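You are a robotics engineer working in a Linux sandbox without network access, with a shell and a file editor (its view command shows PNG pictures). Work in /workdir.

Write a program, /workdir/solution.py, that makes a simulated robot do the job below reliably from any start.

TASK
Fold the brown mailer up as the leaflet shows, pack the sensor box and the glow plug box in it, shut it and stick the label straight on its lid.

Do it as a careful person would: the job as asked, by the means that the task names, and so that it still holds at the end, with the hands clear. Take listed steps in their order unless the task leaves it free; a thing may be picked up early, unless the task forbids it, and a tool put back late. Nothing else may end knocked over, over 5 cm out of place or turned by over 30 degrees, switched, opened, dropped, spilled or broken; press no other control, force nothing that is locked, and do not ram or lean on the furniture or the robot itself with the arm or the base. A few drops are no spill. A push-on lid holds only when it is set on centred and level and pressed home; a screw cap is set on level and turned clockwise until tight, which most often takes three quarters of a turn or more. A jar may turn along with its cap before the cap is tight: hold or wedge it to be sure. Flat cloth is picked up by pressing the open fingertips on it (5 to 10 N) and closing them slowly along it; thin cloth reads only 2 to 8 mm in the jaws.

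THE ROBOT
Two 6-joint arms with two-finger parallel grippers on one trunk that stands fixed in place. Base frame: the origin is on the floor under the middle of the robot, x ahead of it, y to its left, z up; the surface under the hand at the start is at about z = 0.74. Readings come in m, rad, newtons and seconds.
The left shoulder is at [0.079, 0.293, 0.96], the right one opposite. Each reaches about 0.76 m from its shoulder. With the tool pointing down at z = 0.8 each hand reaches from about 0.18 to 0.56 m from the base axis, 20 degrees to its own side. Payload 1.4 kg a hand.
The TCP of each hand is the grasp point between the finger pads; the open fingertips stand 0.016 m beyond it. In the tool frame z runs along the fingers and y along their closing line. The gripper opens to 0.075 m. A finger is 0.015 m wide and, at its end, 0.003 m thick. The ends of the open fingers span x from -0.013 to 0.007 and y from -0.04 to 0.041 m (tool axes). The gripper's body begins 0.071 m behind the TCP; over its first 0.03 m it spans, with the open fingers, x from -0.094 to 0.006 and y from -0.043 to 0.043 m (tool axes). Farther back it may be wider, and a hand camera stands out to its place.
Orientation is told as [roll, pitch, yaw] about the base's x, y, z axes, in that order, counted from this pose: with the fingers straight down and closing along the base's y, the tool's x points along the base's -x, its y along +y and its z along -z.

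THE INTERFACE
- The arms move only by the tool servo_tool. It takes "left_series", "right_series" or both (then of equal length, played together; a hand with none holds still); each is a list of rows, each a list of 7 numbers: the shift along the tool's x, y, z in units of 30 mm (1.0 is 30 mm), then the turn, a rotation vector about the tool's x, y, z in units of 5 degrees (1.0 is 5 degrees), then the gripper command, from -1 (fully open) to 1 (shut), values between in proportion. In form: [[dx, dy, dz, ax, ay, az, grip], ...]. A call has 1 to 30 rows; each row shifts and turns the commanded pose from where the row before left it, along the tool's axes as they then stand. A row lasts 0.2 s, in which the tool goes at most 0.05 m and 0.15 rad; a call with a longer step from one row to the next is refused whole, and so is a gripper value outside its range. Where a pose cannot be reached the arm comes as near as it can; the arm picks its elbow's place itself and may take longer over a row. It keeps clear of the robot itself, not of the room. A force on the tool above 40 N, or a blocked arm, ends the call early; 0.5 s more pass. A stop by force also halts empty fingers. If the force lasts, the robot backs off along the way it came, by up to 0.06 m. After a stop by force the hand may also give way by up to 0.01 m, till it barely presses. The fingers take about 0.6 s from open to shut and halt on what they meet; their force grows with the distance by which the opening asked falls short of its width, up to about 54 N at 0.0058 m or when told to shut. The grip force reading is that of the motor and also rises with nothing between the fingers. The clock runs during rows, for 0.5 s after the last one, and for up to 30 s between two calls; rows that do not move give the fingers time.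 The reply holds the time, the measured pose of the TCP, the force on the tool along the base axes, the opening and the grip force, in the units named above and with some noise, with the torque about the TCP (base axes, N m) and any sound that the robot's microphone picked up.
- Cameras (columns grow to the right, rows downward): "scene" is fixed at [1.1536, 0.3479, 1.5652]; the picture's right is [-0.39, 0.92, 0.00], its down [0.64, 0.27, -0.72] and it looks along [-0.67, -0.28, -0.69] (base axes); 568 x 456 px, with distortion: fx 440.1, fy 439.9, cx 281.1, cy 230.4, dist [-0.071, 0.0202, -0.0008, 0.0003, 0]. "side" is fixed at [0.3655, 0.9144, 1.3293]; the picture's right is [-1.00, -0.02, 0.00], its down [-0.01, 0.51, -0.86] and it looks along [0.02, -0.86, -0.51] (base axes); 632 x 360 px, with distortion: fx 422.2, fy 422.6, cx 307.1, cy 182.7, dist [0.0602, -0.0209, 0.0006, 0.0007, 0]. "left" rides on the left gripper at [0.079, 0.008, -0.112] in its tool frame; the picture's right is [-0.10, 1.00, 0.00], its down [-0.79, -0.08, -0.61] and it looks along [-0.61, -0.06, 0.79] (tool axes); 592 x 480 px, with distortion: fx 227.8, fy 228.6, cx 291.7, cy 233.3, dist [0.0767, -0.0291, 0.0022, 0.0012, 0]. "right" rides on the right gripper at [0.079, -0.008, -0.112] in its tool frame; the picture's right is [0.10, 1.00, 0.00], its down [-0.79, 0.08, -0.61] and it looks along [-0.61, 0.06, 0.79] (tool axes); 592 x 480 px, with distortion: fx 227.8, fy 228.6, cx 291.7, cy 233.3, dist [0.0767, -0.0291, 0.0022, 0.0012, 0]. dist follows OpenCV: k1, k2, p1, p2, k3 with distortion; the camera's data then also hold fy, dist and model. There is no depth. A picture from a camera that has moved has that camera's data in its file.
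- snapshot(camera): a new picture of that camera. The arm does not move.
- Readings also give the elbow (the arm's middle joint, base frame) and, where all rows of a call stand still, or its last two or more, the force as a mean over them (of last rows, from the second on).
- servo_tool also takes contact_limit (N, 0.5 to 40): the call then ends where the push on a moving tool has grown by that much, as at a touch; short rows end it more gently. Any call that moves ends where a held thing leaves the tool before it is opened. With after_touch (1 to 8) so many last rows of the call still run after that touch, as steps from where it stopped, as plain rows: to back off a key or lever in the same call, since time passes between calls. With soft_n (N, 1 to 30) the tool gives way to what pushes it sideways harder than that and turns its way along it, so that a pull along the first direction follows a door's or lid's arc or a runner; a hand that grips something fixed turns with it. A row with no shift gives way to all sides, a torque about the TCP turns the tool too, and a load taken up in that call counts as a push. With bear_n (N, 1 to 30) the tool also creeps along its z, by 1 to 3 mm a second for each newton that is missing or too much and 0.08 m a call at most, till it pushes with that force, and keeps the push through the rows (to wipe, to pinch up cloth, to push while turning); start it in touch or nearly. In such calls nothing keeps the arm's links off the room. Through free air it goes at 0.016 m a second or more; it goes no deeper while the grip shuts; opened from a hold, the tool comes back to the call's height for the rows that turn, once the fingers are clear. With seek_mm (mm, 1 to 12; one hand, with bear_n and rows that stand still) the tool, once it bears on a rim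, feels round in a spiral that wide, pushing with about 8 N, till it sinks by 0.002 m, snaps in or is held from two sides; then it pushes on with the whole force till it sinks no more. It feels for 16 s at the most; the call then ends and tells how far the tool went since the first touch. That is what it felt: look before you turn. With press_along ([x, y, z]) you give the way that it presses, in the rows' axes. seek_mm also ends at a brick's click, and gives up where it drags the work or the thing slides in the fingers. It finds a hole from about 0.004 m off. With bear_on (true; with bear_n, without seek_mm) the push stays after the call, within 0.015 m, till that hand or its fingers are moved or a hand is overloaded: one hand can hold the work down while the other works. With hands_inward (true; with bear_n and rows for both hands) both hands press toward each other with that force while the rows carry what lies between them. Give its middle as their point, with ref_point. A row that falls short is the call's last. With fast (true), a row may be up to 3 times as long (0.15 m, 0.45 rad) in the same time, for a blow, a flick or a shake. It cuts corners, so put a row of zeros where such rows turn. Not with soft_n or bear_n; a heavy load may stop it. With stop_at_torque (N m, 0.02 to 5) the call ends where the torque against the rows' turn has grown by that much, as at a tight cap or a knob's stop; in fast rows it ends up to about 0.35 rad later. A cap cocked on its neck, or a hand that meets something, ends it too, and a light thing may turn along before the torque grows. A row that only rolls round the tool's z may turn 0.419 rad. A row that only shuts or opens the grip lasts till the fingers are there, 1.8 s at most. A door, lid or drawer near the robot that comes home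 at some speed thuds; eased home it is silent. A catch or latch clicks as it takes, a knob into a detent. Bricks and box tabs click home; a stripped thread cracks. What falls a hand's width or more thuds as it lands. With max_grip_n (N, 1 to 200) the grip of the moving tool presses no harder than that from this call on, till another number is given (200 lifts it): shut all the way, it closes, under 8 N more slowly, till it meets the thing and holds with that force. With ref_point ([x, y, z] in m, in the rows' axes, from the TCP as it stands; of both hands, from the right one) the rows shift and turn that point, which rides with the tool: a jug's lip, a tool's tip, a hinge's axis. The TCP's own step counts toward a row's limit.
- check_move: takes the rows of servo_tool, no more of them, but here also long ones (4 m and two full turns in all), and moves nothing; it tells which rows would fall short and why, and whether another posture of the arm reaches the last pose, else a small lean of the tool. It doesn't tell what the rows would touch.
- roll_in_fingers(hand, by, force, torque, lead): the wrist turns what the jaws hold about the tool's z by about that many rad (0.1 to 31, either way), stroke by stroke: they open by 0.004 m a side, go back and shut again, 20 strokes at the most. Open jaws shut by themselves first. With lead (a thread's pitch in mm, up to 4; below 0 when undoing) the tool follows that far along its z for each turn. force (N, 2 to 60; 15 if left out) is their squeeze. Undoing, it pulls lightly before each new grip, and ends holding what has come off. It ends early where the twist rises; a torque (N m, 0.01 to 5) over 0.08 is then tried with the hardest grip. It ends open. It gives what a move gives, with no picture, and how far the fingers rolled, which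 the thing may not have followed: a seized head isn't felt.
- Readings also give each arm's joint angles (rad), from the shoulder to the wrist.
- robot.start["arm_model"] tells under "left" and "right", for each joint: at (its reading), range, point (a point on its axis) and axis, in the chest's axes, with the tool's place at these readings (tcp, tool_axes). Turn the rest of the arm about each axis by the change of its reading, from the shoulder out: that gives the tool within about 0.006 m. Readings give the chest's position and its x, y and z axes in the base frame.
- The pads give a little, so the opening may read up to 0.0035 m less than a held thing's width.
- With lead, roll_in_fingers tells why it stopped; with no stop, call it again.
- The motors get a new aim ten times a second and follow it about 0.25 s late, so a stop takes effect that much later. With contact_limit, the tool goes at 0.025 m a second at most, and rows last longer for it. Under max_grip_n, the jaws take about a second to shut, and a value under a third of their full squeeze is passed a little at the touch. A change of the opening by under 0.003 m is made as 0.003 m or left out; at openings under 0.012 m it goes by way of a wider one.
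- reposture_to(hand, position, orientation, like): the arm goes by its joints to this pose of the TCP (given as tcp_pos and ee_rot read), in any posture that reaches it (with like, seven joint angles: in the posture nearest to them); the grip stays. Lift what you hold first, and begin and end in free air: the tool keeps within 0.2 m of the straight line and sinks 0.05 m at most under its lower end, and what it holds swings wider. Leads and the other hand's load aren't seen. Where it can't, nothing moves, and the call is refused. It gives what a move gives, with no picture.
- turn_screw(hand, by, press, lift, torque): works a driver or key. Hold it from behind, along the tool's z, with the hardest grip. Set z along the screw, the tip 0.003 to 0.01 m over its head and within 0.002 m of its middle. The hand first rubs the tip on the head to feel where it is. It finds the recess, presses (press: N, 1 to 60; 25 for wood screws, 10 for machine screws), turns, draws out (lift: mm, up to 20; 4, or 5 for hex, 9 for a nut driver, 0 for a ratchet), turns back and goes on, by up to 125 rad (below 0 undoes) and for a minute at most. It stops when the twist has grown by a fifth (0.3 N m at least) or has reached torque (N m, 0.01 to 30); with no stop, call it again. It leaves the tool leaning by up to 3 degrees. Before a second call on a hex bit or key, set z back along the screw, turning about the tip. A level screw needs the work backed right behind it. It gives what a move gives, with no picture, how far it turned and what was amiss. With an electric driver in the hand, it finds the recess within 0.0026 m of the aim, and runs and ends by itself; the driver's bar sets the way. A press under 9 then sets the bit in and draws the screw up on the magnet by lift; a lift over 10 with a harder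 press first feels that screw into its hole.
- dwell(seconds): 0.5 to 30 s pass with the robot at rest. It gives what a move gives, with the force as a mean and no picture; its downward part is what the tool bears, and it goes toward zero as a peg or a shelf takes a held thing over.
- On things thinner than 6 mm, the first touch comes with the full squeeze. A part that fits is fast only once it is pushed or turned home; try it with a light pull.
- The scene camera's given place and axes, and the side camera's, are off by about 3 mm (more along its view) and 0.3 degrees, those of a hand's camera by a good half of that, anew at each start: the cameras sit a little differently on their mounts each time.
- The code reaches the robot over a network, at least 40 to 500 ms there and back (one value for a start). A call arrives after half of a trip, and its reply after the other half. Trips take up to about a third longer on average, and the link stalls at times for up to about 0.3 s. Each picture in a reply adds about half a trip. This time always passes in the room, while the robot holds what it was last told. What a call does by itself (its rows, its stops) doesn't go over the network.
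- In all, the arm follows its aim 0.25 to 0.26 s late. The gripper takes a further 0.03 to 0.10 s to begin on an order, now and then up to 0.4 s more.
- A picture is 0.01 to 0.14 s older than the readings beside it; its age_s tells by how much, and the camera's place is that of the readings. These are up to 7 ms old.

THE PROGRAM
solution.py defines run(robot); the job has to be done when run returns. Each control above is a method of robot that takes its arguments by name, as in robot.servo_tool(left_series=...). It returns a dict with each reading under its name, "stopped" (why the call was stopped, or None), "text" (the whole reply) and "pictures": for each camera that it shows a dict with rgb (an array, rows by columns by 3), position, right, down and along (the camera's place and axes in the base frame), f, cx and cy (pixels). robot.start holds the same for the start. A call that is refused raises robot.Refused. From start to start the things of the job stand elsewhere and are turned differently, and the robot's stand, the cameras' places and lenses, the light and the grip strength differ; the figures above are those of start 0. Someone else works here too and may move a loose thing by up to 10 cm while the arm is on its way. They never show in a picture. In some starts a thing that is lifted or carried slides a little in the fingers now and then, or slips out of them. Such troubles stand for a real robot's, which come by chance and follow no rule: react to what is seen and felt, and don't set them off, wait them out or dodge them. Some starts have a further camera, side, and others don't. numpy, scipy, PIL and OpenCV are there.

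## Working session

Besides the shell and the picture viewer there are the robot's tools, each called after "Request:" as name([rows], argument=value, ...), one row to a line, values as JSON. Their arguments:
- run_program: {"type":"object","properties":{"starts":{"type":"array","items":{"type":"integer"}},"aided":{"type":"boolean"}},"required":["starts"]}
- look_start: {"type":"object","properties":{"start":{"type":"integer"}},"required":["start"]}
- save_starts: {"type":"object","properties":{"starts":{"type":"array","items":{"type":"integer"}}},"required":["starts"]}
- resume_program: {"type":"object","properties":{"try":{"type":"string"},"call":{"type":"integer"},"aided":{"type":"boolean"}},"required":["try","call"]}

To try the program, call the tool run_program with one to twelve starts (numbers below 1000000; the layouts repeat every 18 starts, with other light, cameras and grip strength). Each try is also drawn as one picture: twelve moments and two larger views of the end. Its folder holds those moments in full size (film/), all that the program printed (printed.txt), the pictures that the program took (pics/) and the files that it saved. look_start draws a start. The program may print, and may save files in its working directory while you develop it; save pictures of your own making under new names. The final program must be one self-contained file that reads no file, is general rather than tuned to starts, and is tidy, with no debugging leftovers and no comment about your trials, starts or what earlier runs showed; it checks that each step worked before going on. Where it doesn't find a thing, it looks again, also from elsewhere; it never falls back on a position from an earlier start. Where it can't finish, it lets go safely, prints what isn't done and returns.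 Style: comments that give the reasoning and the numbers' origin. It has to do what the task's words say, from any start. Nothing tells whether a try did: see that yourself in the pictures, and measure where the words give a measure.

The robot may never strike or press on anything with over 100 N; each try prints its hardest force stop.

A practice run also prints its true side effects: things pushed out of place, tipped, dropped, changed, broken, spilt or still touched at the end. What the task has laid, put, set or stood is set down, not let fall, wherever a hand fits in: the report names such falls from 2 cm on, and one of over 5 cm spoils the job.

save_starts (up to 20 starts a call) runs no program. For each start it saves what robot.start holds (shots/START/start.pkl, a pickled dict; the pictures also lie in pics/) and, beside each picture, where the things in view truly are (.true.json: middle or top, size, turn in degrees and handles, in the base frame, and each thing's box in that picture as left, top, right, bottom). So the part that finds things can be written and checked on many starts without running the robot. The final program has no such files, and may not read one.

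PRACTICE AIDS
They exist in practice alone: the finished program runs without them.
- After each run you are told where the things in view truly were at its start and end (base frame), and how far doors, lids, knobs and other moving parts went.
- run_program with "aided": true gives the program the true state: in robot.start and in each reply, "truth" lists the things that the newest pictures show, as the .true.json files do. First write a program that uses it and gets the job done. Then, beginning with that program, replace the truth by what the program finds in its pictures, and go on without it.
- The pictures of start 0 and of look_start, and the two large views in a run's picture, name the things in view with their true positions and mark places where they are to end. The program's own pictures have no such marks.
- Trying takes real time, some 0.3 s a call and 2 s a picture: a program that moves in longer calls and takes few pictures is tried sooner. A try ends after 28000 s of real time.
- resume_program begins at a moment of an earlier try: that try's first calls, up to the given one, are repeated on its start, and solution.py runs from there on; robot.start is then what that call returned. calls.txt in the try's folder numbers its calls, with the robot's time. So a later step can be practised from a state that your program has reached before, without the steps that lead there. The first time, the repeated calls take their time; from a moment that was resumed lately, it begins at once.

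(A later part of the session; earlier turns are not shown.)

```bash
cd /workdir; cat src/40_vision.py
```

```text
# ------------------------------------------------------------------ pictures

class View:
    """One picture, its lens, and the camera's pose (read at first, then corrected)."""

    def __init__(self, camera, picture, joints):
        self.camera, self.joints = camera, joints
        self.rgb = np.asarray(picture["rgb"])
        self.height, self.width = self.rgb.shape[:2]
        self.focal = np.array([picture["f"], picture.get("fy", picture["f"])])
        self.centre = np.array([picture["cx"], picture["cy"]])
        self.dist = np.array(picture.get("dist", np.zeros(5)), float)
        axes = np.array([picture[k] for k in ("right", "down", "along")], float).T
        self.read = pose(picture["position"], Rotation.from_matrix(axes).as_matrix())
        self.pose = self.read
        self.jitter = np.zeros(6)
        # Logarithms turn the light's strength and a camera's colour cast into plain offsets.
        logs = np.log(self.rgb.astype(np.float32) + 6)
        self.warmth = cv2.GaussianBlur(logs[..., 0] - logs[..., 2], (0, 0), 0.7)
        self.light = cv2.GaussianBlur(logs.mean(-1), (0, 0), 0.6)

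    @property
    def eye(self):
        return self.pose[:3, 3]

    def project(self, P):
        """Pixels of base-frame points; those far outside the view land far outside the picture."""
        c = (np.asarray(P, float) - self.eye) @ self.pose[:3, :3]
        xy = c[..., :2] / np.maximum(c[..., 2:], 1e-3)
        x, y = xy[..., 0], xy[..., 1]
        r2 = x * x + y * y
        near = np.minimum(r2, 3.0)      # the distortion polynomial holds only inside the picture
        k1, k2, p1, p2, k3 = self.dist
        radial = 1 + near * (k1 + near * (k2 + near * k3))
        fade = near / np.maximum(r2, 1e-12)
        u = x * radial + fade * (2 * p1 * x * y + p2 * (r2 + 2 * x * x))
        v = y * radial + fade * (2 * p2 * x * y + p1 * (r2 + 2 * y * y))
        return np.clip(np.stack([u, v], -1) * self.focal + self.centre, -2e4, 2e4)

    def rays(self, uv):
        """Base-frame directions through pixels."""
        K = np.array([[self.focal[0], 0, self.centre[0]], [0, self.focal[1], self.centre[1]], [0, 0, 1]])
        xy = cv2.undistortPoints(np.asarray(uv, float).reshape(-1, 1, 2), K, self.dist)[:, 0]
        return unit(np.c_[xy, np.ones(len(xy))] @ self.pose[:3, :3].T)

    def on_level(self, uv, z):
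        """Where the rays through pixels meet the level z."""
        d = self.rays(uv)
        return self.eye + d * ((z - self.eye[2]) / np.minimum(d[:, 2], -1e-6))[:, None]

    def holds(self, uv, border=3):
        return ((uv[..., 0] > border) & (uv[..., 0] < self.width - 1 - border)
                & (uv[..., 1] > border) & (uv[..., 1] < self.height - 1 - border))

    @staticmethod
    def sample(image, uv, order=1):
        return map_coordinates(image, [uv[..., 1], uv[..., 0]], order=order, mode="nearest")

    def fill(self, mask, P, value=1):
        cv2.fillPoly(mask, [np.round(self.project(P) * 8).astype(np.int32)], value, shift=3)


def hidden_by_panels(poses, eye, P, owner):
    """Which of the points P lie behind a panel other than their own."""
    hidden = np.zeros(len(P), bool)
    for k, name in enumerate(NAMES):
        back = inverse(poses[name])
        e, p = apply(back, eye), apply(back, P)
        rise = p[:, 2] - e[2]
        t = (CARD / 2 - e[2]) / np.where(np.abs(rise) < 1e-9, 1e-9, rise)
        ahead = (owner != k) & (t > 0) & ((1 - t) * np.linalg.norm(p - e, axis=1) > 0.004)
        hit = (e + t[:, None] * (p - e))[:, :2]
        a = PANELS[name][3]
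        b = np.roll(a, -1, 0)
        spans = (a[:, 1] > hit[:, 1:]) != (b[:, 1] > hit[:, 1:])
        cross = a[:, 0] + (hit[:, 1:] - a[:, 1]) * (b[:, 0] - a[:, 0]) / np.where(b[:, 1] == a[:, 1], 1, b[:, 1] - a[:, 1])
        hidden |= ahead & ((spans & (hit[:, :1] < cross)).sum(1) % 2 == 1)
    return hidden


def mailer_mask(view, poses):
    mask = np.zeros((view.height, view.width), np.uint8)
    for name in NAMES:
        for z in (0, CARD):
            view.fill(mask, apply(poses[name], np.c_[OUTLINES[name], np.full(len(OUTLINES[name]), z)]))
    return cv2.morphologyEx(mask, cv2.MORPH_CLOSE, np.ones((3, 3), np.uint8))


def silhouette(view, poses):
    """Points of the model that lie on its outline in this picture, with their outward pixel directions."""
    frames = np.array([poses[name] for name in NAMES])[RIM_OWNER]
    P = np.einsum("nij,nj->ni", frames[:, :3, :3], RIM_PLACE) + frames[:, :3, 3]
    N = np.einsum("nij,nj->ni", frames[:, :3, :3], RIM_NORMAL)
    up = frames[:, :3, 2]
    uv = view.project(P)
    along = view.project(P + 1e-4 * np.cross(up, N)) - uv
    n = unit(np.c_[along[:, 1], -along[:, 0]])
    n *= np.sign(((view.project(P + 1e-4 * N) - uv) * n).sum(1))[:, None]
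    # Of the card's two faces, the one that stands farther out draws the outline.
    P = P + up * (CARD / 2) * np.sign(((view.project(P + 1e-4 * up) - uv) * n).sum(1))[:, None]
    uv = view.project(P)
    mask = mailer_mask(view, poses)
    free = view.holds(uv, 5)
    for d in (2.0, 4.0):
        free &= view.sample(mask, uv + d * n, 0) == 0
    return P[free], n[free], RIM_OWNER[free]


def find_edges(view, P, n, reach, blocked):
    """Pixel offsets along n to where brown card ends, and which of them were found."""
    steps = np.arange(-reach - 3, reach + 3.01, 0.5)
    line = view.project(P)[:, None] + steps[None, :, None] * n[:, None]
    warmth, light = view.sample(view.warmth, line), view.sample(view.light, line)
    usable = view.holds(line, 1) & (view.sample(blocked, line, 0) == 0)
    # Card is about 0.45 warmer than the table; the dark gripper and the shadowed floor give no edge.
    drop = (warmth[:, :-6] - warmth[:, 6:]) * usable[:, :-6] * usable[:, 6:]
    drop *= (light[:, 6:] > np.log(55)) & (light[:, :-6] > np.log(28))
    steps = steps[3:-3]
    best = np.clip(np.argmax(drop * (1 - 0.35 * np.abs(steps) / reach), 1), 3, len(steps) - 4)
    rows, window = np.arange(len(P))[:, None], best[:, None] + np.arange(-3, 4)
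    peak = drop[rows[:, 0], best]
    weight = np.maximum(drop[rows, window] - 0.5 * peak[:, None], 1e-6)
    seen = usable[:, len(usable[0]) // 2] if len(P) else np.zeros(0, bool)
    return (weight * steps[window]).sum(1) / weight.sum(1), peak > 0.17, seen


ANCESTRY = np.zeros((len(NAMES), len(CREASES)), bool)
for _k, _name in enumerate(NAMES):
    while _name != "floor":
        ANCESTRY[_k, CREASES.index(_name)] = True
        _name = PANELS[_name][0]


def twist_pose(T, twist):
    """T shifted by twist[:3] and turned in place by twist[3:]."""
    return pose(T[:3, 3] + twist[:3], turn(twist[3:]) @ T[:3, :3])


class Tracker:
    """One Kalman filter for the mailer, both arms' errors and the fixed cameras' errors.

    The mailer's outline is known, so each picture of it both finds the mailer and
    calibrates the camera that took it, and with a hand camera the arm.
    """

    def __init__(self, chains):
        self.chains = chains
        spreads = {"mailer": np.r_[0.1, 0.1, 1.0, np.full(len(CREASES), 1e-3)]}
        spreads.update({hand: ARM_SPREAD for hand in HANDS})
        spreads.update({camera: np.r_[[0.004] * 3, [rad(0.3)] * 3] for camera in ("scene", "side")})
        ends = np.cumsum([len(s) for s in spreads.values()])
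        self.part = {key: slice(end - len(s), end) for (key, s), end in zip(spreads.items(), ends)}
        self.x = np.zeros(ends[-1])
        self.cov = np.diag(np.concatenate(list(spreads.values())) ** 2)

    def __getitem__(self, key):
        return self.x[self.part[key]]

    @property
    def frame(self):
        return pose([self.x[0], self.x[1], TABLE], turn(Z * self.x[2]))

    def angle(self, crease):
        return deg(self.x[3 + CREASES.index(crease)])

    def doubt(self, crease):
        i = 3 + CREASES.index(crease)
        return deg(np.sqrt(self.cov[i, i]))

    def _forget(self, i, value, spread):
        self.x[i] = value
        self.cov[i, :] = self.cov[:, i] = 0
        self.cov[i, i] = spread ** 2

    def expect(self, crease, angle, spread):
        """Start afresh on a crease that has been worked on (degrees)."""
        self._forget(3 + CREASES.index(crease), rad(angle), rad(spread))

    def expect_place(self, place, spread, turn_spread):
        for i, s in enumerate((spread, spread, turn_spread)):
            self._forget(i, place[i], s)

    def loosen(self, spread, turn_spread):
        """The mailer may have slid by about this much."""
        self.cov[:3, :3] += np.diag([spread, spread, turn_spread]) ** 2

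    def camera_pose(self, view, error=None):
        error = self[view.camera] if error is None else error
        if view.camera not in HANDS:
            return twist_pose(view.read, error)
        chain, q = self.chains[view.camera], view.joints[view.camera]
        seat = inverse(chain.tip(q)) @ view.read
        return chain.tip(q, error) @ twist_pose(seat, np.r_[error[19:22], error[16:19]])

    def place(self, view):
        view.pose = twist_pose(self.camera_pose(view), view.jitter)

    def _camera_slope(self, view):
        """How the camera's pose changes with each of its error terms."""
        error = self[view.camera]
        T = self.camera_pose(view)
        moved = [self.camera_pose(view, error + 1e-5 * e) for e in np.eye(len(error))]
        return np.array([np.r_[M[:3, 3] - T[:3, 3], turn_of(M[:3, :3] @ T[:3, :3].T)] for M in moved]).T / 1e-5

    def robot_mask(self, view):
        """Pixels that the arms may cover, drawn as rows of discs along their links."""
        mask = np.zeros((view.height, view.width), np.uint8)
        for hand in HANDS:
            if hand == view.camera:
                continue
            chain, q = self.chains[hand], view.joints[hand]
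            points, T = chain.links(q)[1], chain.tip(q, self[hand])
            wrist, palm = apply(T, [-0.044, 0, -0.17]), apply(T, [-0.044, 0, -0.10])
            rods = [(points[0], points[2], 0.055), (points[2], points[3], 0.055), (points[3], points[4], 0.05),
                    (points[4], wrist, 0.045), (wrist, palm, 0.045)]
            for a, b, radius in rods:
                P = np.linspace(a, b, 12)
                depth = (P - view.eye) @ view.pose[:3, 2]
                for uv, d in zip(view.project(P), depth):
                    if d > 0.05 and view.holds(uv, -150):
                        cv2.circle(mask, tuple(uv.astype(int)), int(view.focal[0] * radius / d), 1, -1)
        return mask

    def _slopes(self, view, poses, P, n, owner):
        """Change of each point's pixel along n with the mailer's state and with the camera's pose."""
        uv = view.project(P)
        g = np.stack([((view.project(P + 1e-5 * e) - uv) * n).sum(1) for e in (X, Y, Z)], 1) / 1e-5
        moment = np.cross(P, g)
        columns = [g[:, 0], g[:, 1], (moment - np.cross(poses["floor"][:3, 3], g))[:, 2]]
        for i, name in enumerate(CREASES):
            point, axis = apply(poses[name], PANELS[name][1]), poses[name][:3, :3] @ PANELS[name][2]
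            columns.append((moment - np.cross(point, g)) @ axis * ANCESTRY[owner, i])
        return np.array(columns).T, -np.c_[g, moment - np.cross(view.eye, g)]

    def update(self, views, reaches=(12, 8, 5, 3, 3)):
        """Fit everything to the outline in these pictures, searching that many pixels round by round.

        Returns the share of the expected outline that was found in place.
        """
        prior, information = self.x.copy(), np.linalg.inv(self.cov)
        slope = [self._camera_slope(view) for view in views]
        blocked = []
        for view in views:
            self.place(view)
            blocked.append(self.robot_mask(view))
        # Play in the joints leaves each hand picture about 0.6 mm and 0.1 degrees off the arm's model.
        play = {True: np.r_[[0.0006] * 3, [rad(0.1)] * 3], False: np.r_[[0.0002] * 3, [rad(0.02)] * 3]}
        size, count = len(self.x), len(views)
        for reach in reaches:
            poses, found = panel_poses(self["mailer"]), []
            for view, mask in zip(views, blocked):
                self.place(view)
                P, n, owner = silhouette(view, poses)
                offset, good, seen = find_edges(view, P, n, reach, mask)
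                by_mailer, by_camera = self._slopes(view, poses, P, n, owner)
                J = np.zeros((len(P), size + 6 * count))
                J[:, self.part["mailer"]] = by_mailer
                J[:, self.part[view.camera]] = by_camera @ slope[len(found)]
                J[:, size + 6 * len(found):][:, :6] = by_camera
                found.append((J, offset, good, seen, owner))
            J, offset, good, seen, owner = (np.concatenate(part) for part in zip(*found))
            known = np.diag(np.r_[np.zeros(size), np.concatenate([play[v.camera in HANDS] for v in views]) ** -2.0])
            known[:size, :size] = information
            away = np.r_[self.x - prior, np.concatenate([view.jitter for view in views])]
            step, rest = np.zeros(len(away)), offset
            for _ in range(4):
                # Neighbouring points share their errors, so each counts as 1.2 px, not its true 0.3 px.
                weight = good / (1 + (rest / max(0.7, reach / 4)) ** 2) / max(1.2, reach / 3) ** 2
                normal = (J.T * weight) @ J + known
                step = np.linalg.solve(normal, (J.T * weight) @ offset - known @ away)
                rest = offset - J @ step
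            self.x += step[:size]
            for view, jitter in zip(views, step[size:].reshape(-1, 6)):
                view.jitter = view.jitter + jitter
        self.cov = np.linalg.inv(normal)[:size, :size]
        for view in views:
            self.place(view)
        return (good & (np.abs(rest) < 1.5)).sum() / max(1, (good | seen).sum())


def find_blank(views, tracker):
    """Rough x, y and yaw of the flat blank: its outline is slid and turned over a map of brown."""
    cell, cells = 0.005, 260
    origin = np.array([-0.15, -0.65])
    grid = np.stack(np.meshgrid(*[origin[i] + cell * np.arange(cells) for i in (0, 1)]), -1)
    level = np.dstack([grid, np.full(grid.shape[:2], TABLE + CARD)])
    votes = np.zeros(grid.shape[:2], np.float32)
    for view in views:
        tracker.place(view)
        uv = view.project(level)
        light, warmth = view.sample(view.light, uv), view.sample(view.warmth, uv)
        usable = view.holds(uv) & (view.sample(tracker.robot_mask(view), uv, 0) == 0)
        table = usable & (light > np.percentile(light[usable], 75))
        extra = warmth - np.median(warmth[table])
        votes += usable * (light > np.median(light[table]) - 1.1) * np.clip((extra - 0.22) / 0.1, -1, 1)
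    best, half = (-np.inf,), 62
    for yaw in rad(np.arange(-180, 180, 3)):
        shape = np.zeros((2 * half + 1,) * 2, np.uint8)
        for name in NAMES:
            corners = PANELS[name][3] @ turn(Z * yaw)[:2, :2].T / cell + half
            cv2.fillPoly(shape, [np.round(corners * 8).astype(np.int32)], 1, shift=3)
        pattern = 2.0 * shape - cv2.dilate(shape, np.ones((9, 9), np.uint8))
        score = cv2.matchTemplate(votes, pattern.astype(np.float32), cv2.TM_CCORR)
        row, column = np.unravel_index(np.argmax(score), score.shape)
        best = max(best, (score[row, column] / shape.sum(), *(origin + cell * (np.array([column, row]) + half)), yaw))
    return np.array(best[1:]), best[0]
```

```bash
cd /workdir; cat dev/bench.py dev/harness.py dev/build.py tmp/b1.py
```

```text
"""My own rough bench model (from my measurements) with a robot-like interface, to try motions quickly."""
import os; os.environ['MUJOCO_GL']='disable'; os.environ['OPENBLAS_NUM_THREADS']='1'
from scipy.spatial import ConvexHull
import sys; sys.path.insert(0,'/workdir/dev')
import mujoco, pickle, copy
from lib import *
_D=pickle.load(open('/workdir/runs/005_start5/log.pkl','rb')); MODEL,CHEST=_D['model'],_D['chest']; del _D
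def S(v): return ' '.join('%.6g'%x for x in np.ravel(v))
def Q(R): return S(Rotation.from_matrix(R).as_quat()[[3,0,1,2]])
def slab(rows,s): return np.array([(x,s*y,z) for z,x0,x1,t in rows for x in (x0,x1) for y in (0,t)])/1000
BOXES={'sensor box':((75,42,21),0.06,'0.1 0.6 0.2 1'),'glow plug box':((115,30,19),0.05,'0.1 0.2 0.8 1')}
def xml(place,boxes,P):
    A=[];B=[];ACT=[];EQ=[]
    def mesh(name,V,extra): A.append(f'<mesh name="{name}" vertex="{S(V)}"/>'); return f'<geom type="mesh" mesh="{name}" {extra}/>'
    def panel(n):
        par,pt,ax,o=PANELS[n]; o=o.copy(); k=n.replace(' ','_')
        if n=='front': o=np.array([(-90,-54),(90,-54),(90,-120.3),(-90,-120.3)])/1000
        if 'outer' in n: o[:,1]*=0.995
        V=np.vstack([np.c_[o,np.full(len(o),z)] for z in (0.0001,CARD-0.0001)])
        s=f'<body name="{k}" '+(f'pos="{place[0]} {place[1]} {TABLE}" quat="{Q(turn(Z*place[2]))}"><freejoint name="mailer"/>' if n=='floor' else '>')
        if n!='floor':
            L=np.ptp(o@ax[:2]) if 'wing' not in n else 0.096
            s+=f'<joint name="{k}" pos="{S(pt)}" axis="{S(ax)}" stiffness="{P["k"]*L*10}" damping="{0.03*L*2}" armature="0.00005"/>'
        ex=f'class="card" density="{P["rho"]}"'
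        if len(o)==4 and 'inner' not in n and 'top' not in n: c=(V.max(0)+V.min(0))/2; s+=f'<geom type="box" pos="{S(c)}" size="{S(np.ptp(V,axis=0)/2)}" {ex}/>'
        else: s+=mesh(k,V,ex)
        return s+''.join(panel(m) for m in NAMES if PANELS[m][0]==n)+'</body>'
    B.append(panel('floor'))
    for n,(x,y,a) in boxes.items():
        sz,kg,c=BOXES[n]; B.append(f'<body name="{n}" pos="{x} {y} {TABLE+sz[2]/2000}" quat="{Q(turn(Z*a))}"><freejoint/><geom type="box" size="{S(np.array(sz)/2000)}" mass="{kg}" rgba="{c}" contype="1" conaffinity="7" friction="0.4"/></body>')
    for i,h in enumerate(HANDS):
        ch=Chain(MODEL[h],np.array(CHEST)); T,pts,axs=ch.links(ch.at); s=''; cc=f'class="arm" contype="{2<<i}" conaffinity="{7-(2<<i)}"'
        hub=pts[4]+axs[4]*((apply(T,[-0.044,0,0])-pts[4])@axs[4]); cm=np.vstack([pts[1:],apply(T,[-0.044,0,-0.135])])
        for j in range(6):
            s+=f'<body name="{h}{j}" gravcomp="1"><inertial pos="{S(cm[j])}" mass="{max(LINK_KG[j],0.2)}" diaginertia="0.001 0.001 0.001"/><joint name="{h}{j}" pos="{S(pts[j])}" axis="{S(axs[j])}" ref="{ch.at[j]}" range="{S(ch.range[j])}" frictionloss="{LAG[j]*STIFFNESS[j]*P["jf"]}" solreffriction="0.004 1" solimpfriction="0.99 0.999 0.001" armature="{0.03 if j<3 else 0.005}"/>'
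            if j==1: s+=f'<geom type="capsule" fromto="{S(pts[1])} {S(pts[2])}" size="0.035" {cc}/>'
            if j==2: s+=f'<geom type="capsule" fromto="{S(pts[2])} {S(pts[3])}" size="0.033" {cc}/>'
            if j==3: s+=f'<geom type="capsule" fromto="{S(pts[3])} {S(hub+unit(pts[4]-hub)*0.05)}" size="0.03" {cc}/>'
            if j==4: s+=f'<geom type="capsule" fromto="{S(hub)} {S(hub+unit(pts[4]-hub)*0.055)}" size="0.032" {cc}/>'
            ACT.append(f'<position joint="{h}{j}" kp="{STIFFNESS[j]*P["ks"]}" kv="{7 if j<3 else 1.0}"/>')
        s+=f'<body name="{h}tip" pos="{S(T[:3,3])}" quat="{Q(T[:3,:3])}" gravcomp="1">'
        s+=f'<geom type="box" pos="-0.04 0 -0.087" size="0.054 0.045 0.015" mass="0.001" {cc}/><geom type="capsule" fromto="-0.044 0 -0.12 -0.044 0 -0.175" size="0.031" mass="0.001" {cc}/>'
        s+=f'<geom type="capsule" fromto="-0.02 0 -0.137 0.08 0 -0.137" size="0.006" mass="0.001" {cc}/><geom type="box" pos="0.088 0 -0.136" size="0.014 0.014 0.014" mass="0.001" {cc}/>'
        for sg,n in ((1,'a'),(-1,'b')):
            s+=f'<body name="{h}{n}" gravcomp="1"><joint name="{h}{n}" type="slide" axis="0 {sg} 0" range="0 0.0376" armature="0.3" damping="20"/>'
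            s+=mesh(f'{h}{n}1',slab([(0,-4,7,2.8),(-3,-6,8,3.6),(-16,-10,9,7.5),(-50,-12,12,17),(-72,-12,13,21)],sg),f'mass="0.02" {cc}')
            s+=mesh(f'{h}{n}2',slab([(-15,-9,0,7),(-33,-30,0,11),(-50,-49,0,17),(-72,-70,0,21)],sg),f'mass="0.02" {cc}')
            s+=mesh(f'{h}{n}3',slab([(-56,-55,-50,18),(-62,-94,-50,20),(-72,-94,-50,21)],sg),f'mass="0.02" {cc}')+'</body>'
        B.append(s+'</body>'*7); EQ.append(f'<joint joint1="{h}a" joint2="{h}b" solref="0.004 1" solimp="0.99 0.999 0.001"/>')
        ACT.append(f'<position joint="{h}a" kp="37000" kv="100" forcerange="-108 108"/>')
    return f'''<mujoco><compiler angle="radian"/><option timestep="0.002" integrator="implicitfast" cone="elliptic" impratio="10"><flag multiccd="enable"/></option>
<visual><global offwidth="900" offheight="700"/><headlight ambient=".45 .45 .45" diffuse=".5 .5 .5" specular="0 0 0"/></visual>
<default><geom solref="0.004 1" solimp="0.97 0.995 0.0005"/><default class="card"><geom rgba=".8 .6 .35 1" friction="{P["mc"]}" contype="1" conaffinity="7"/></default>
<default class="arm"><geom rgba=".35 .35 .38 1" friction="{P["mf"]}"/></default></default><asset>{"".join(A)}</asset>
<worldbody><light pos="1 0.6 2" dir="-0.6 -0.5 -1" diffuse=".3 .3 .3" directional="true" castshadow="false"/><geom name="table" type="plane" pos="0 0 {TABLE}" size="1 1 .1" rgba=".8 .8 .78 1" friction="{P["mt"]}" priority="1" contype="1" conaffinity="7"/>
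<geom name="beam" type="box" pos="{S((BEAM[1]+BEAM[2])/2)}" size="{S((BEAM[2]-BEAM[1])/2)}" rgba=".3 .3 .3 .4" contype="1" conaffinity="7"/>{"".join(B)}</worldbody>
<equality>{"".join(EQ)}</equality><actuator>{"".join(ACT)}</actuator></mujoco>'''
PAR=dict(k=0.25,rho=170,mt=0.4,mc=0.4,mf=0.6,jf=0.9,ks=1.0,share=0.65)
class Bench:
    Refused=RuntimeError
    def __init__(s,place=(0.37,0,-90),angles={},boxes={},**P):
        s.P={**PAR,**P}; s.m=m=mujoco.MjModel.from_xml_string(xml((place[0],place[1],rad(place[2])),boxes,s.P)); s.d=d=mujoco.MjData(m); s.boxes=list(boxes)
        s.ch={h:Chain(MODEL[h],np.array(CHEST)) for h in HANDS}; s.ad={h:m.joint(h+'0').qposadr[0] for h in HANDS}
        s.cj=np.array([m.joint(n.replace(' ','_')).qposadr[0] for n in CREASES]); s.ci=np.array([m.joint(n.replace(' ','_')).id for n in CREASES]); s.k0=m.jnt_stiffness[s.ci].copy()
        for n,a in angles.items():
            for k,c in enumerate(CREASES):
                if c==n or c.endswith(' '+n): d.qpos[s.cj[k]]=m.qpos_spring[s.cj[k]]=rad(a)
        s.cmd={};s.aim={};s.w={};s.wt={}; s.locked=set(); s.n=0; s.film=[]; s.ren=None; s.hits={}
        for i,h in enumerate(HANDS):
            q=s.ch[h].angles(tool([0.32,-SIDE[h]*0.3,0.98],-X)); d.qpos[s.ad[h]:][:8]=[*q,0.0375,0.0375]; s.aim[h]=q; s.cmd[h]=s.ch[h].tip(q)@inverse(TIP); s.w[h]=s.wt[h]=0.075; d.ctrl[7*i:7*i+7]=[*q,0.0375]
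        s.latch(); s.wait(0.3); s.start=s.read(); s.start.update({'arm_model':MODEL,'chest position':CHEST,'pictures':{}})
    def latch(s):
        for side in HANDS:
            k=[CREASES.index(f'{side} {n}') for n in ('outer','top','inner')]
            if side in s.locked: continue
            e=apply(inverse(s.body('floor'))@s.body(side+'_inner'),mm(SIDE[side]*END_X,0,1.4))
            if abs(e[0])>0.0845 and e[2]<0.007 and s.d.qpos[s.cj[k[1]]]+s.d.qpos[s.cj[k[2]]]>2.8:
                s.locked.add(side); s.m.qpos_spring[s.cj[k]]=np.pi/2; s.m.jnt_stiffness[s.ci[k]]=8; s.click=True
    def body(s,n): b=s.d.body(n); return pose(b.xpos,b.xmat.reshape(3,3))
    def tick(s):
        m,d=s.m,s.d
        for i,h in enumerate(HANDS):
            d.ctrl[7*i:7*i+6]+=0.1*(s.aim[h]-d.ctrl[7*i:7*i+6]); s.w[h]+=np.clip(s.wt[h]-s.w[h],-0.00125,0.00125); d.ctrl[7*i+6]=s.w[h]/2
        mujoco.mj_step(m,d,5)
        a=d.qpos[s.cj]; ref=m.qpos_spring[s.cj]; e=a-ref; over=np.abs(e)-rad(18)-(1/s.P['share']-1)*np.abs(ref)
        m.qpos_spring[s.cj]=ref+np.sign(e)*np.maximum(over,0)*0.4
        if a.max()>1.3: s.latch()
    def wait(s,t):
        for _ in range(int(t*100)): s.tick()
    def read(s):
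        r={'time_s':s.d.time,'stopped':None,'text':'','pictures':{}}
        for i,h in enumerate(HANDS):
            q=s.d.qpos[s.ad[h]:][:6].copy(); r[h+'_joint angles']=list(np.insert(q,2,0)); r[h+'_gripper_width']=2*s.d.qpos[s.ad[h]+6]
            r[h+'_contact_force']=-np.linalg.lstsq(s.ch[h].jacobian(q).T,s.d.actuator_force[7*i:7*i+6],rcond=None)[0][:3]
        return r
    def servo_tool(s,max_grip_n=None,contact_limit=None,**kw):
        s.n+=1; rows={h:kw[h+'_series'] for h in HANDS if h+'_series' in kw}; short={}; s.click=False
        for k in range(len(next(iter(rows.values())))):
            new={}
            for h,R in rows.items():
                r=np.array(R[k]); assert np.linalg.norm(r[:3])*0.03<=0.0501 and np.linalg.norm(r[3:6])*rad(5)<=0.1501,('long row',r)
                s.cmd[h]=s.cmd[h]@pose(r[:3]*0.03,turn(r[3:6]*rad(5))); q=s.ch[h].angles(s.cmd[h]@TIP); miss=-s.ch[h].margin(q); q=s.aim[h] if miss>0.5 else np.clip(q,*s.ch[h].range.T); new[h]=(s.aim[h],q)
                if miss>0.004: short[h+' hand out of reach']=miss
                s.wt[h]=(1-r[6])/2*0.075-(0.006 if r[6]>0.999 else 0)
                if max_grip_n: s.m.actuator_forcerange[7*HANDS.index(h)+6,0]=-2*min(54,max_grip_n)
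            for t in range(20):
                for h,(a,b) in new.items(): s.aim[h]=a+(b-a)*(t+1)/20
                s.tick()
            s.note()
        s.wait(0.7); s.note(); r={**s.read(),**short}
        if s.click: r['sound']='click'
        return r
    def dwell(s,seconds): s.wait(seconds); return s.read()
    def contacts(s,least=0.3):
        out={}; f=np.zeros(6)
        for i,c in enumerate(s.d.contact):
            mujoco.mj_contactForce(s.m,s.d,i,f); n=tuple(s.m.geom(g).name or s.m.body(s.m.geom_bodyid[g]).name for g in c.geom); out[n]=out.get(n,0)+f[0]
        return {k:v for k,v in out.items() if v>least}
    def note(s):
        for k,v in s.contacts().items():
            if any(n[-1].isdigit() or n.endswith('tip') for n in k) or 'beam' in k or (k[0][:-1] in HANDS and k[1][:-1] in HANDS): s.hits[k]=max(s.hits.get(k,0),v)
    def state(s):
        T=s.body('floor'); return np.r_[T[:2,3],np.arctan2(T[1,0],T[0,0]),s.d.qpos[s.cj]]
    def text(s):
        x=s.state(); T=s.body('floor'); ab=lambda n:''.join(w[0] for w in n.split()).upper() if ' ' in n else n
        return f'({x[0]*1000:.0f},{x[1]*1000:.0f},{deg(x[2]):.0f}) up {1000*(T[2,3]-TABLE):.0f} tilt {deg(np.arccos(min(1,T[2,2]))):.0f} '+' '.join(f'{ab(n)}={deg(a):.0f}' for n,a in zip(CREASES,x[3:]) if abs(a)>0.05)
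    def shot(s,label='',az=0,el=30,span=0.44,size=(360,270)):
        m,d=s.m,s.d
        if s.ren is None:
            s.ren=[]; sph=unit(np.array([(np.cos(a)*np.cos(e),np.sin(a)*np.cos(e),np.sin(e)) for a in rad(np.arange(0,360,45)) for e in rad([-60,0,60])]))
                t,z=m.geom_type[g],m.geom_size[g]
                if t==7: i=m.geom_dataid[g]; V=m.mesh_vert[m.mesh_vertadr[i]:][:m.mesh_vertnum[i]].astype(float)
                elif t==6 and m.geom(g).name!='beam': V=np.array([(a,b,c) for a in(-1,1) for b in(-1,1) for c in(-1,1)])*z
                elif t==3 and m.body(m.geom_bodyid[g]).name[-1] not in '12': V=np.vstack([sph*z[0]+Z*z[1],sph*z[0]-Z*z[1]])
                else: continue
                H=ConvexHull(V); s.ren.append((g,V,H.simplices,H.equations[:,:3]))
        x=s.state(); a=x[2]+rad(90+az); f=np.r_[np.cos(rad(el))*heading(a)[:2],-np.sin(rad(el))]; r=heading(a-np.pi/2); R=np.array([r,np.cross(f,r),f]); w,h=size
        im=np.full((h,w,3),225,np.uint8); zb=np.full((h,w),9.0); c=np.array([x[0],x[1],0.815])
        for g,V,F,N in s.ren:
            G=d.geom_xmat[g].reshape(3,3); P=(V@G.T+d.geom_xpos[g]-c)@R.T; uv=P[:,:2]*w/span+[w/2,h/2]; n=N@G.T@R.T; col=m.geom_rgba[g][2::-1]*255; bn=m.body(m.geom_bodyid[g]).name
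            if 'ear' in bn or 'wing' in bn or bn=='tuck' or 'inner' in bn: col=col*[0.8,0.85,1.1]
            for t,nn in zip(F,n):
                if nn[2]>-1e-3: continue
                p=uv[t]; lo=np.maximum(np.floor(p.min(0)).astype(int),0); hi=np.minimum(np.ceil(p.max(0)).astype(int)+1,size)
                if (hi<=lo).any(): continue
                k=np.zeros((hi[1]-lo[1],hi[0]-lo[0]),np.uint8); cv2.fillConvexPoly(k,((p-lo)*8).astype(np.int32),1,shift=3)
                z=np.clip(P[t[0],2]-(nn[0]*(np.arange(lo[0],hi[0])[None]-p[0,0])+nn[1]*(np.arange(lo[1],hi[1])[:,None]-p[0,1]))*span/w/nn[2],P[t,2].min(),P[t,2].max())
                Zb=zb[lo[1]:hi[1],lo[0]:hi[0]]; ok=(k>0)&(z<Zb); Zb[ok]=z[ok]; im[lo[1]:hi[1],lo[0]:hi[0]][ok]=np.clip(col*(0.7+0.5*nn@unit([0.4,-0.7,-0.6])),0,255)
        im[np.abs(cv2.Laplacian(np.minimum(zb,1),cv2.CV_64F))>0.012]//=2; cv2.putText(im,label,(3,14),0,0.5,(0,0,255),1); s.film.append(im)
    def save(s): return dict(d=copy.copy(s.d),spring=s.m.qpos_spring.copy(),k=s.m.jnt_stiffness.copy(),fr=s.m.actuator_forcerange.copy(),py=copy.deepcopy((s.cmd,s.aim,s.w,s.wt,s.locked)))
    def load(s,st):
        s.d=copy.copy(st['d']); s.m.qpos_spring[:]=st['spring']; s.m.jnt_stiffness[:]=st['k']; s.m.actuator_forcerange[:]=st['fr']; s.cmd,s.aim,s.w,s.wt,s.locked=copy.deepcopy(st['py'])
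class BJob(Job):
    noise=0
    def look(s,*a,**k):
        x=s.robot.state(); s.tracker.x[:len(x)]=x+s.noise*np.r_[0.001,0.001,0.007,np.full(len(x)-3,0.03)]*np.random.randn(len(x))
    def trace(s,label,az=None,el=30):
        b=s.robot; c={k:v for k,v in b.contacts().items() if any(n[:-1] in HANDS or n[:-3] in HANDS for n in k)}
        print(f'{label:9s} t={b.d.time:.0f}',b.text(),'|',' '.join(f'{k[0]}/{k[1]}:{v:.0f}' for k,v in c.items()).replace('right','R').replace('left','L'),'| hits '+' '.join(f'{k[0]}/{k[1]}:{v:.0f}' for k,v in b.hits.items()) if b.hits else ''); b.hits={}
        for a in ([] if az is None else np.atleast_1d(az)): b.shot(label,a,el)
def start(*a,**k):
    b=Bench(*a,**k); g=BJob(b); g.look(); return b,g

# ================= DEV HARNESS =================
import pickle, base64, traceback, zlib
np.set_printoptions(precision=1,suppress=True,linewidth=200)
class Spy:
    def __init__(s,robot):
        s.r=robot; s.start=robot.start; s.n=0; s.log=[]; s.truth={}; s.last=robot.start; s.rig=None; s.tag=''
        s.note(robot.start)
    def note(s,r):
        for t in r.get('truth') or []: s.truth[t['name']]=t
    def __getattr__(s,name):
        f=getattr(s.r,name)
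        def call(**kw):
            s.n+=1
            r=f(**kw)
            e=dict(n=s.n,name=name,kw=kw,tag=s.tag,r={k:v for k,v in r.items() if k not in('pictures','text','truth')})
            if name=='snapshot':
                c=kw['camera']; p=dict(r['pictures'][c]); p['rgb']=cv2.imencode('.png',np.asarray(p['rgb']))[1].tobytes(); e['pic']=p; e['truth']=r.get('truth'); s.note(r)
                e['q']={h:np.array(s.last[h+'_joint angles'])[JOINTS] for h in HANDS}; e['w']={h:s.last[h+'_gripper_width'] for h in HANDS}
            elif 'time_s' in r:
                s.last=r
                x=[f'{k}: {v}' for k,v in r.items() if k not in s.start and 'allow' not in k and 'mean force' not in k and k not in('truth','pictures')]
                if r['stopped'] or x: print(f'   [{s.n}] !!',r['stopped'] or '',*x)
                if STRICT and any('out of reach' in k for k in r): s.log.append(e); raise RuntimeError('short')
            if s.rig is not None:
                e['x']=s.rig.tracker.x.copy(); e['qd']={h:s.rig.arms[h].q.copy() for h in HANDS}; e['lead']={h:s.rig.arms[h].lead.copy() for h in HANDS}; e['trim']={h:s.rig.arms[h].trim.copy() for h in HANDS}
                if name=='snapshot': e['cov']=s.rig.tracker.cov.astype('f8').copy()
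            s.log.append(e)
            return r
        return call
SPY=None; CKPT={}; STRICT=True
def say(*a): print(f'[{SPY.n} t={SPY.last["time_s"]:.0f}]',*a)
def dump_state(g):
    d={k:v for k,v in g.__dict__.items() if k not in('robot','chains','arms','tracker','reading','fixed_cameras')}
    return dict(n=SPY.n,x=g.tracker.x.copy(),cov=g.tracker.cov.copy(),arms={h:{k:(v.copy() if hasattr(v,'copy') else v) for k,v in a.__dict__.items() if k!='chain'} for h,a in g.arms.items()},
                model=SPY.model,chest=SPY.chest,cams=g.fixed_cameras,extra=pickle.loads(pickle.dumps(d)),reading={k:v for k,v in SPY.last.items() if k not in('pictures','truth')},truth=dict(SPY.truth))
def ckpt(g,name):
    CKPT[name]=dump_state(g); SPY.tag=name; print(f'== ckpt {name} call {SPY.n} t={SPY.last["time_s"]:.0f}')
def angles(*keys):
    return ' '.join(f"{n[13:]}={t['now']:.0f}" for n,t in SPY.truth.items() if 'now' in t and (abs(t['now'])>0.6 or keys) and (not keys or any(k in n for k in keys)))
def peek(g,*cams,tag=''):
    old=SPY.tag; SPY.tag=tag or old; fresh=set()
    for c in cams or ('scene',):
        SPY.snapshot(camera=c)
    SPY.tag=old
    m=SPY.truth.get('brown mailer')
    say(tag,'|',angles(),'| mailer',(m['centre'],m['yaw'],m['tilt']) if m else '')
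def where(g,h,tag=''):
    M=inverse(g.tracker.frame); a=apply(M,g.tip(h)[:3,3])*1000; b=apply(M,g.goal(h)[:3,3])*1000
    say(tag,h,'at',a,'off',a-b,'F',M[:3,:3]@g.force(h),'w %.1f'%(g.width(h)*1000))
def run(robot):
    global SPY
    SPY=Spy(robot)
    st=pickle.loads(zlib.decompress(base64.b64decode(RESUME))) if RESUME else None
    if st:
        SPY.start=dict(st['reading']); SPY.start.update(arm_model=st['model'],pictures={c:None for c in st['cams']}); SPY.start['chest position']=st['chest']; SPY.n=st['n']; SPY.last=SPY.start; SPY.truth=st['truth']
    SPY.model=SPY.start['arm_model']; SPY.chest=SPY.start['chest position']
    g=make(SPY); SPY.rig=g
    if st:
        g.tracker.x=st['x']; g.tracker.cov=st['cov']; g.__dict__.update(st['extra'])
        for h in HANDS: g.arms[h].__dict__.update(st['arms'][h]); g.arms[h].push=np.r_[g.arms[h].push,np.zeros(6)][:6]
    try: experiment(g)
    except Exception: traceback.print_exc(limit=-4)
    ckpt(g,'end')
    pickle.dump(dict(log=SPY.log,ckpt=CKPT,model=SPY.model,chest=SPY.chest,start=None if st else robot.start),open('log.pkl','wb'))
def make(robot): return (Job if 'Job' in globals() else Rig)(robot)
import sys,glob,pickle,base64,zlib
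# build.py exp.py [run ckpt]   |  build.py final
src=''.join(open(f).read() for f in sorted(glob.glob('/workdir/src/*.py')))
if sys.argv[1]!='final':
    res=''
    if len(sys.argv)>2:
        st=pickle.load(open(f'/workdir/runs/{sys.argv[2]}/log.pkl','rb'))['ckpt'][sys.argv[3]]
        res=base64.b64encode(zlib.compress(pickle.dumps(st))).decode(); print('resume',sys.argv[2],'call',st['n'])
    src+=open('/workdir/dev/harness.py').read()+open(sys.argv[1]).read()+f'\nRESUME={res!r}\n'
compile(src,'solution.py','exec')
open('/workdir/solution.py','w').write(src)
import sys; sys.path.insert(0,'/workdir/dev')
from bench import *
import time,traceback; t0=time.time()
b,g=start((0.37,0.03,-90),{'front':76,'back':74})
try: g.take_front('left'); g.pin_front('left',85); g.trace('held'); g.ears('right'); g.side_wall('right'); g.drop_front('left'); g.trace('end')
except Exception: traceback.print_exc(limit=-3)
print(time.time()-t0); grid(b.film,4)
```

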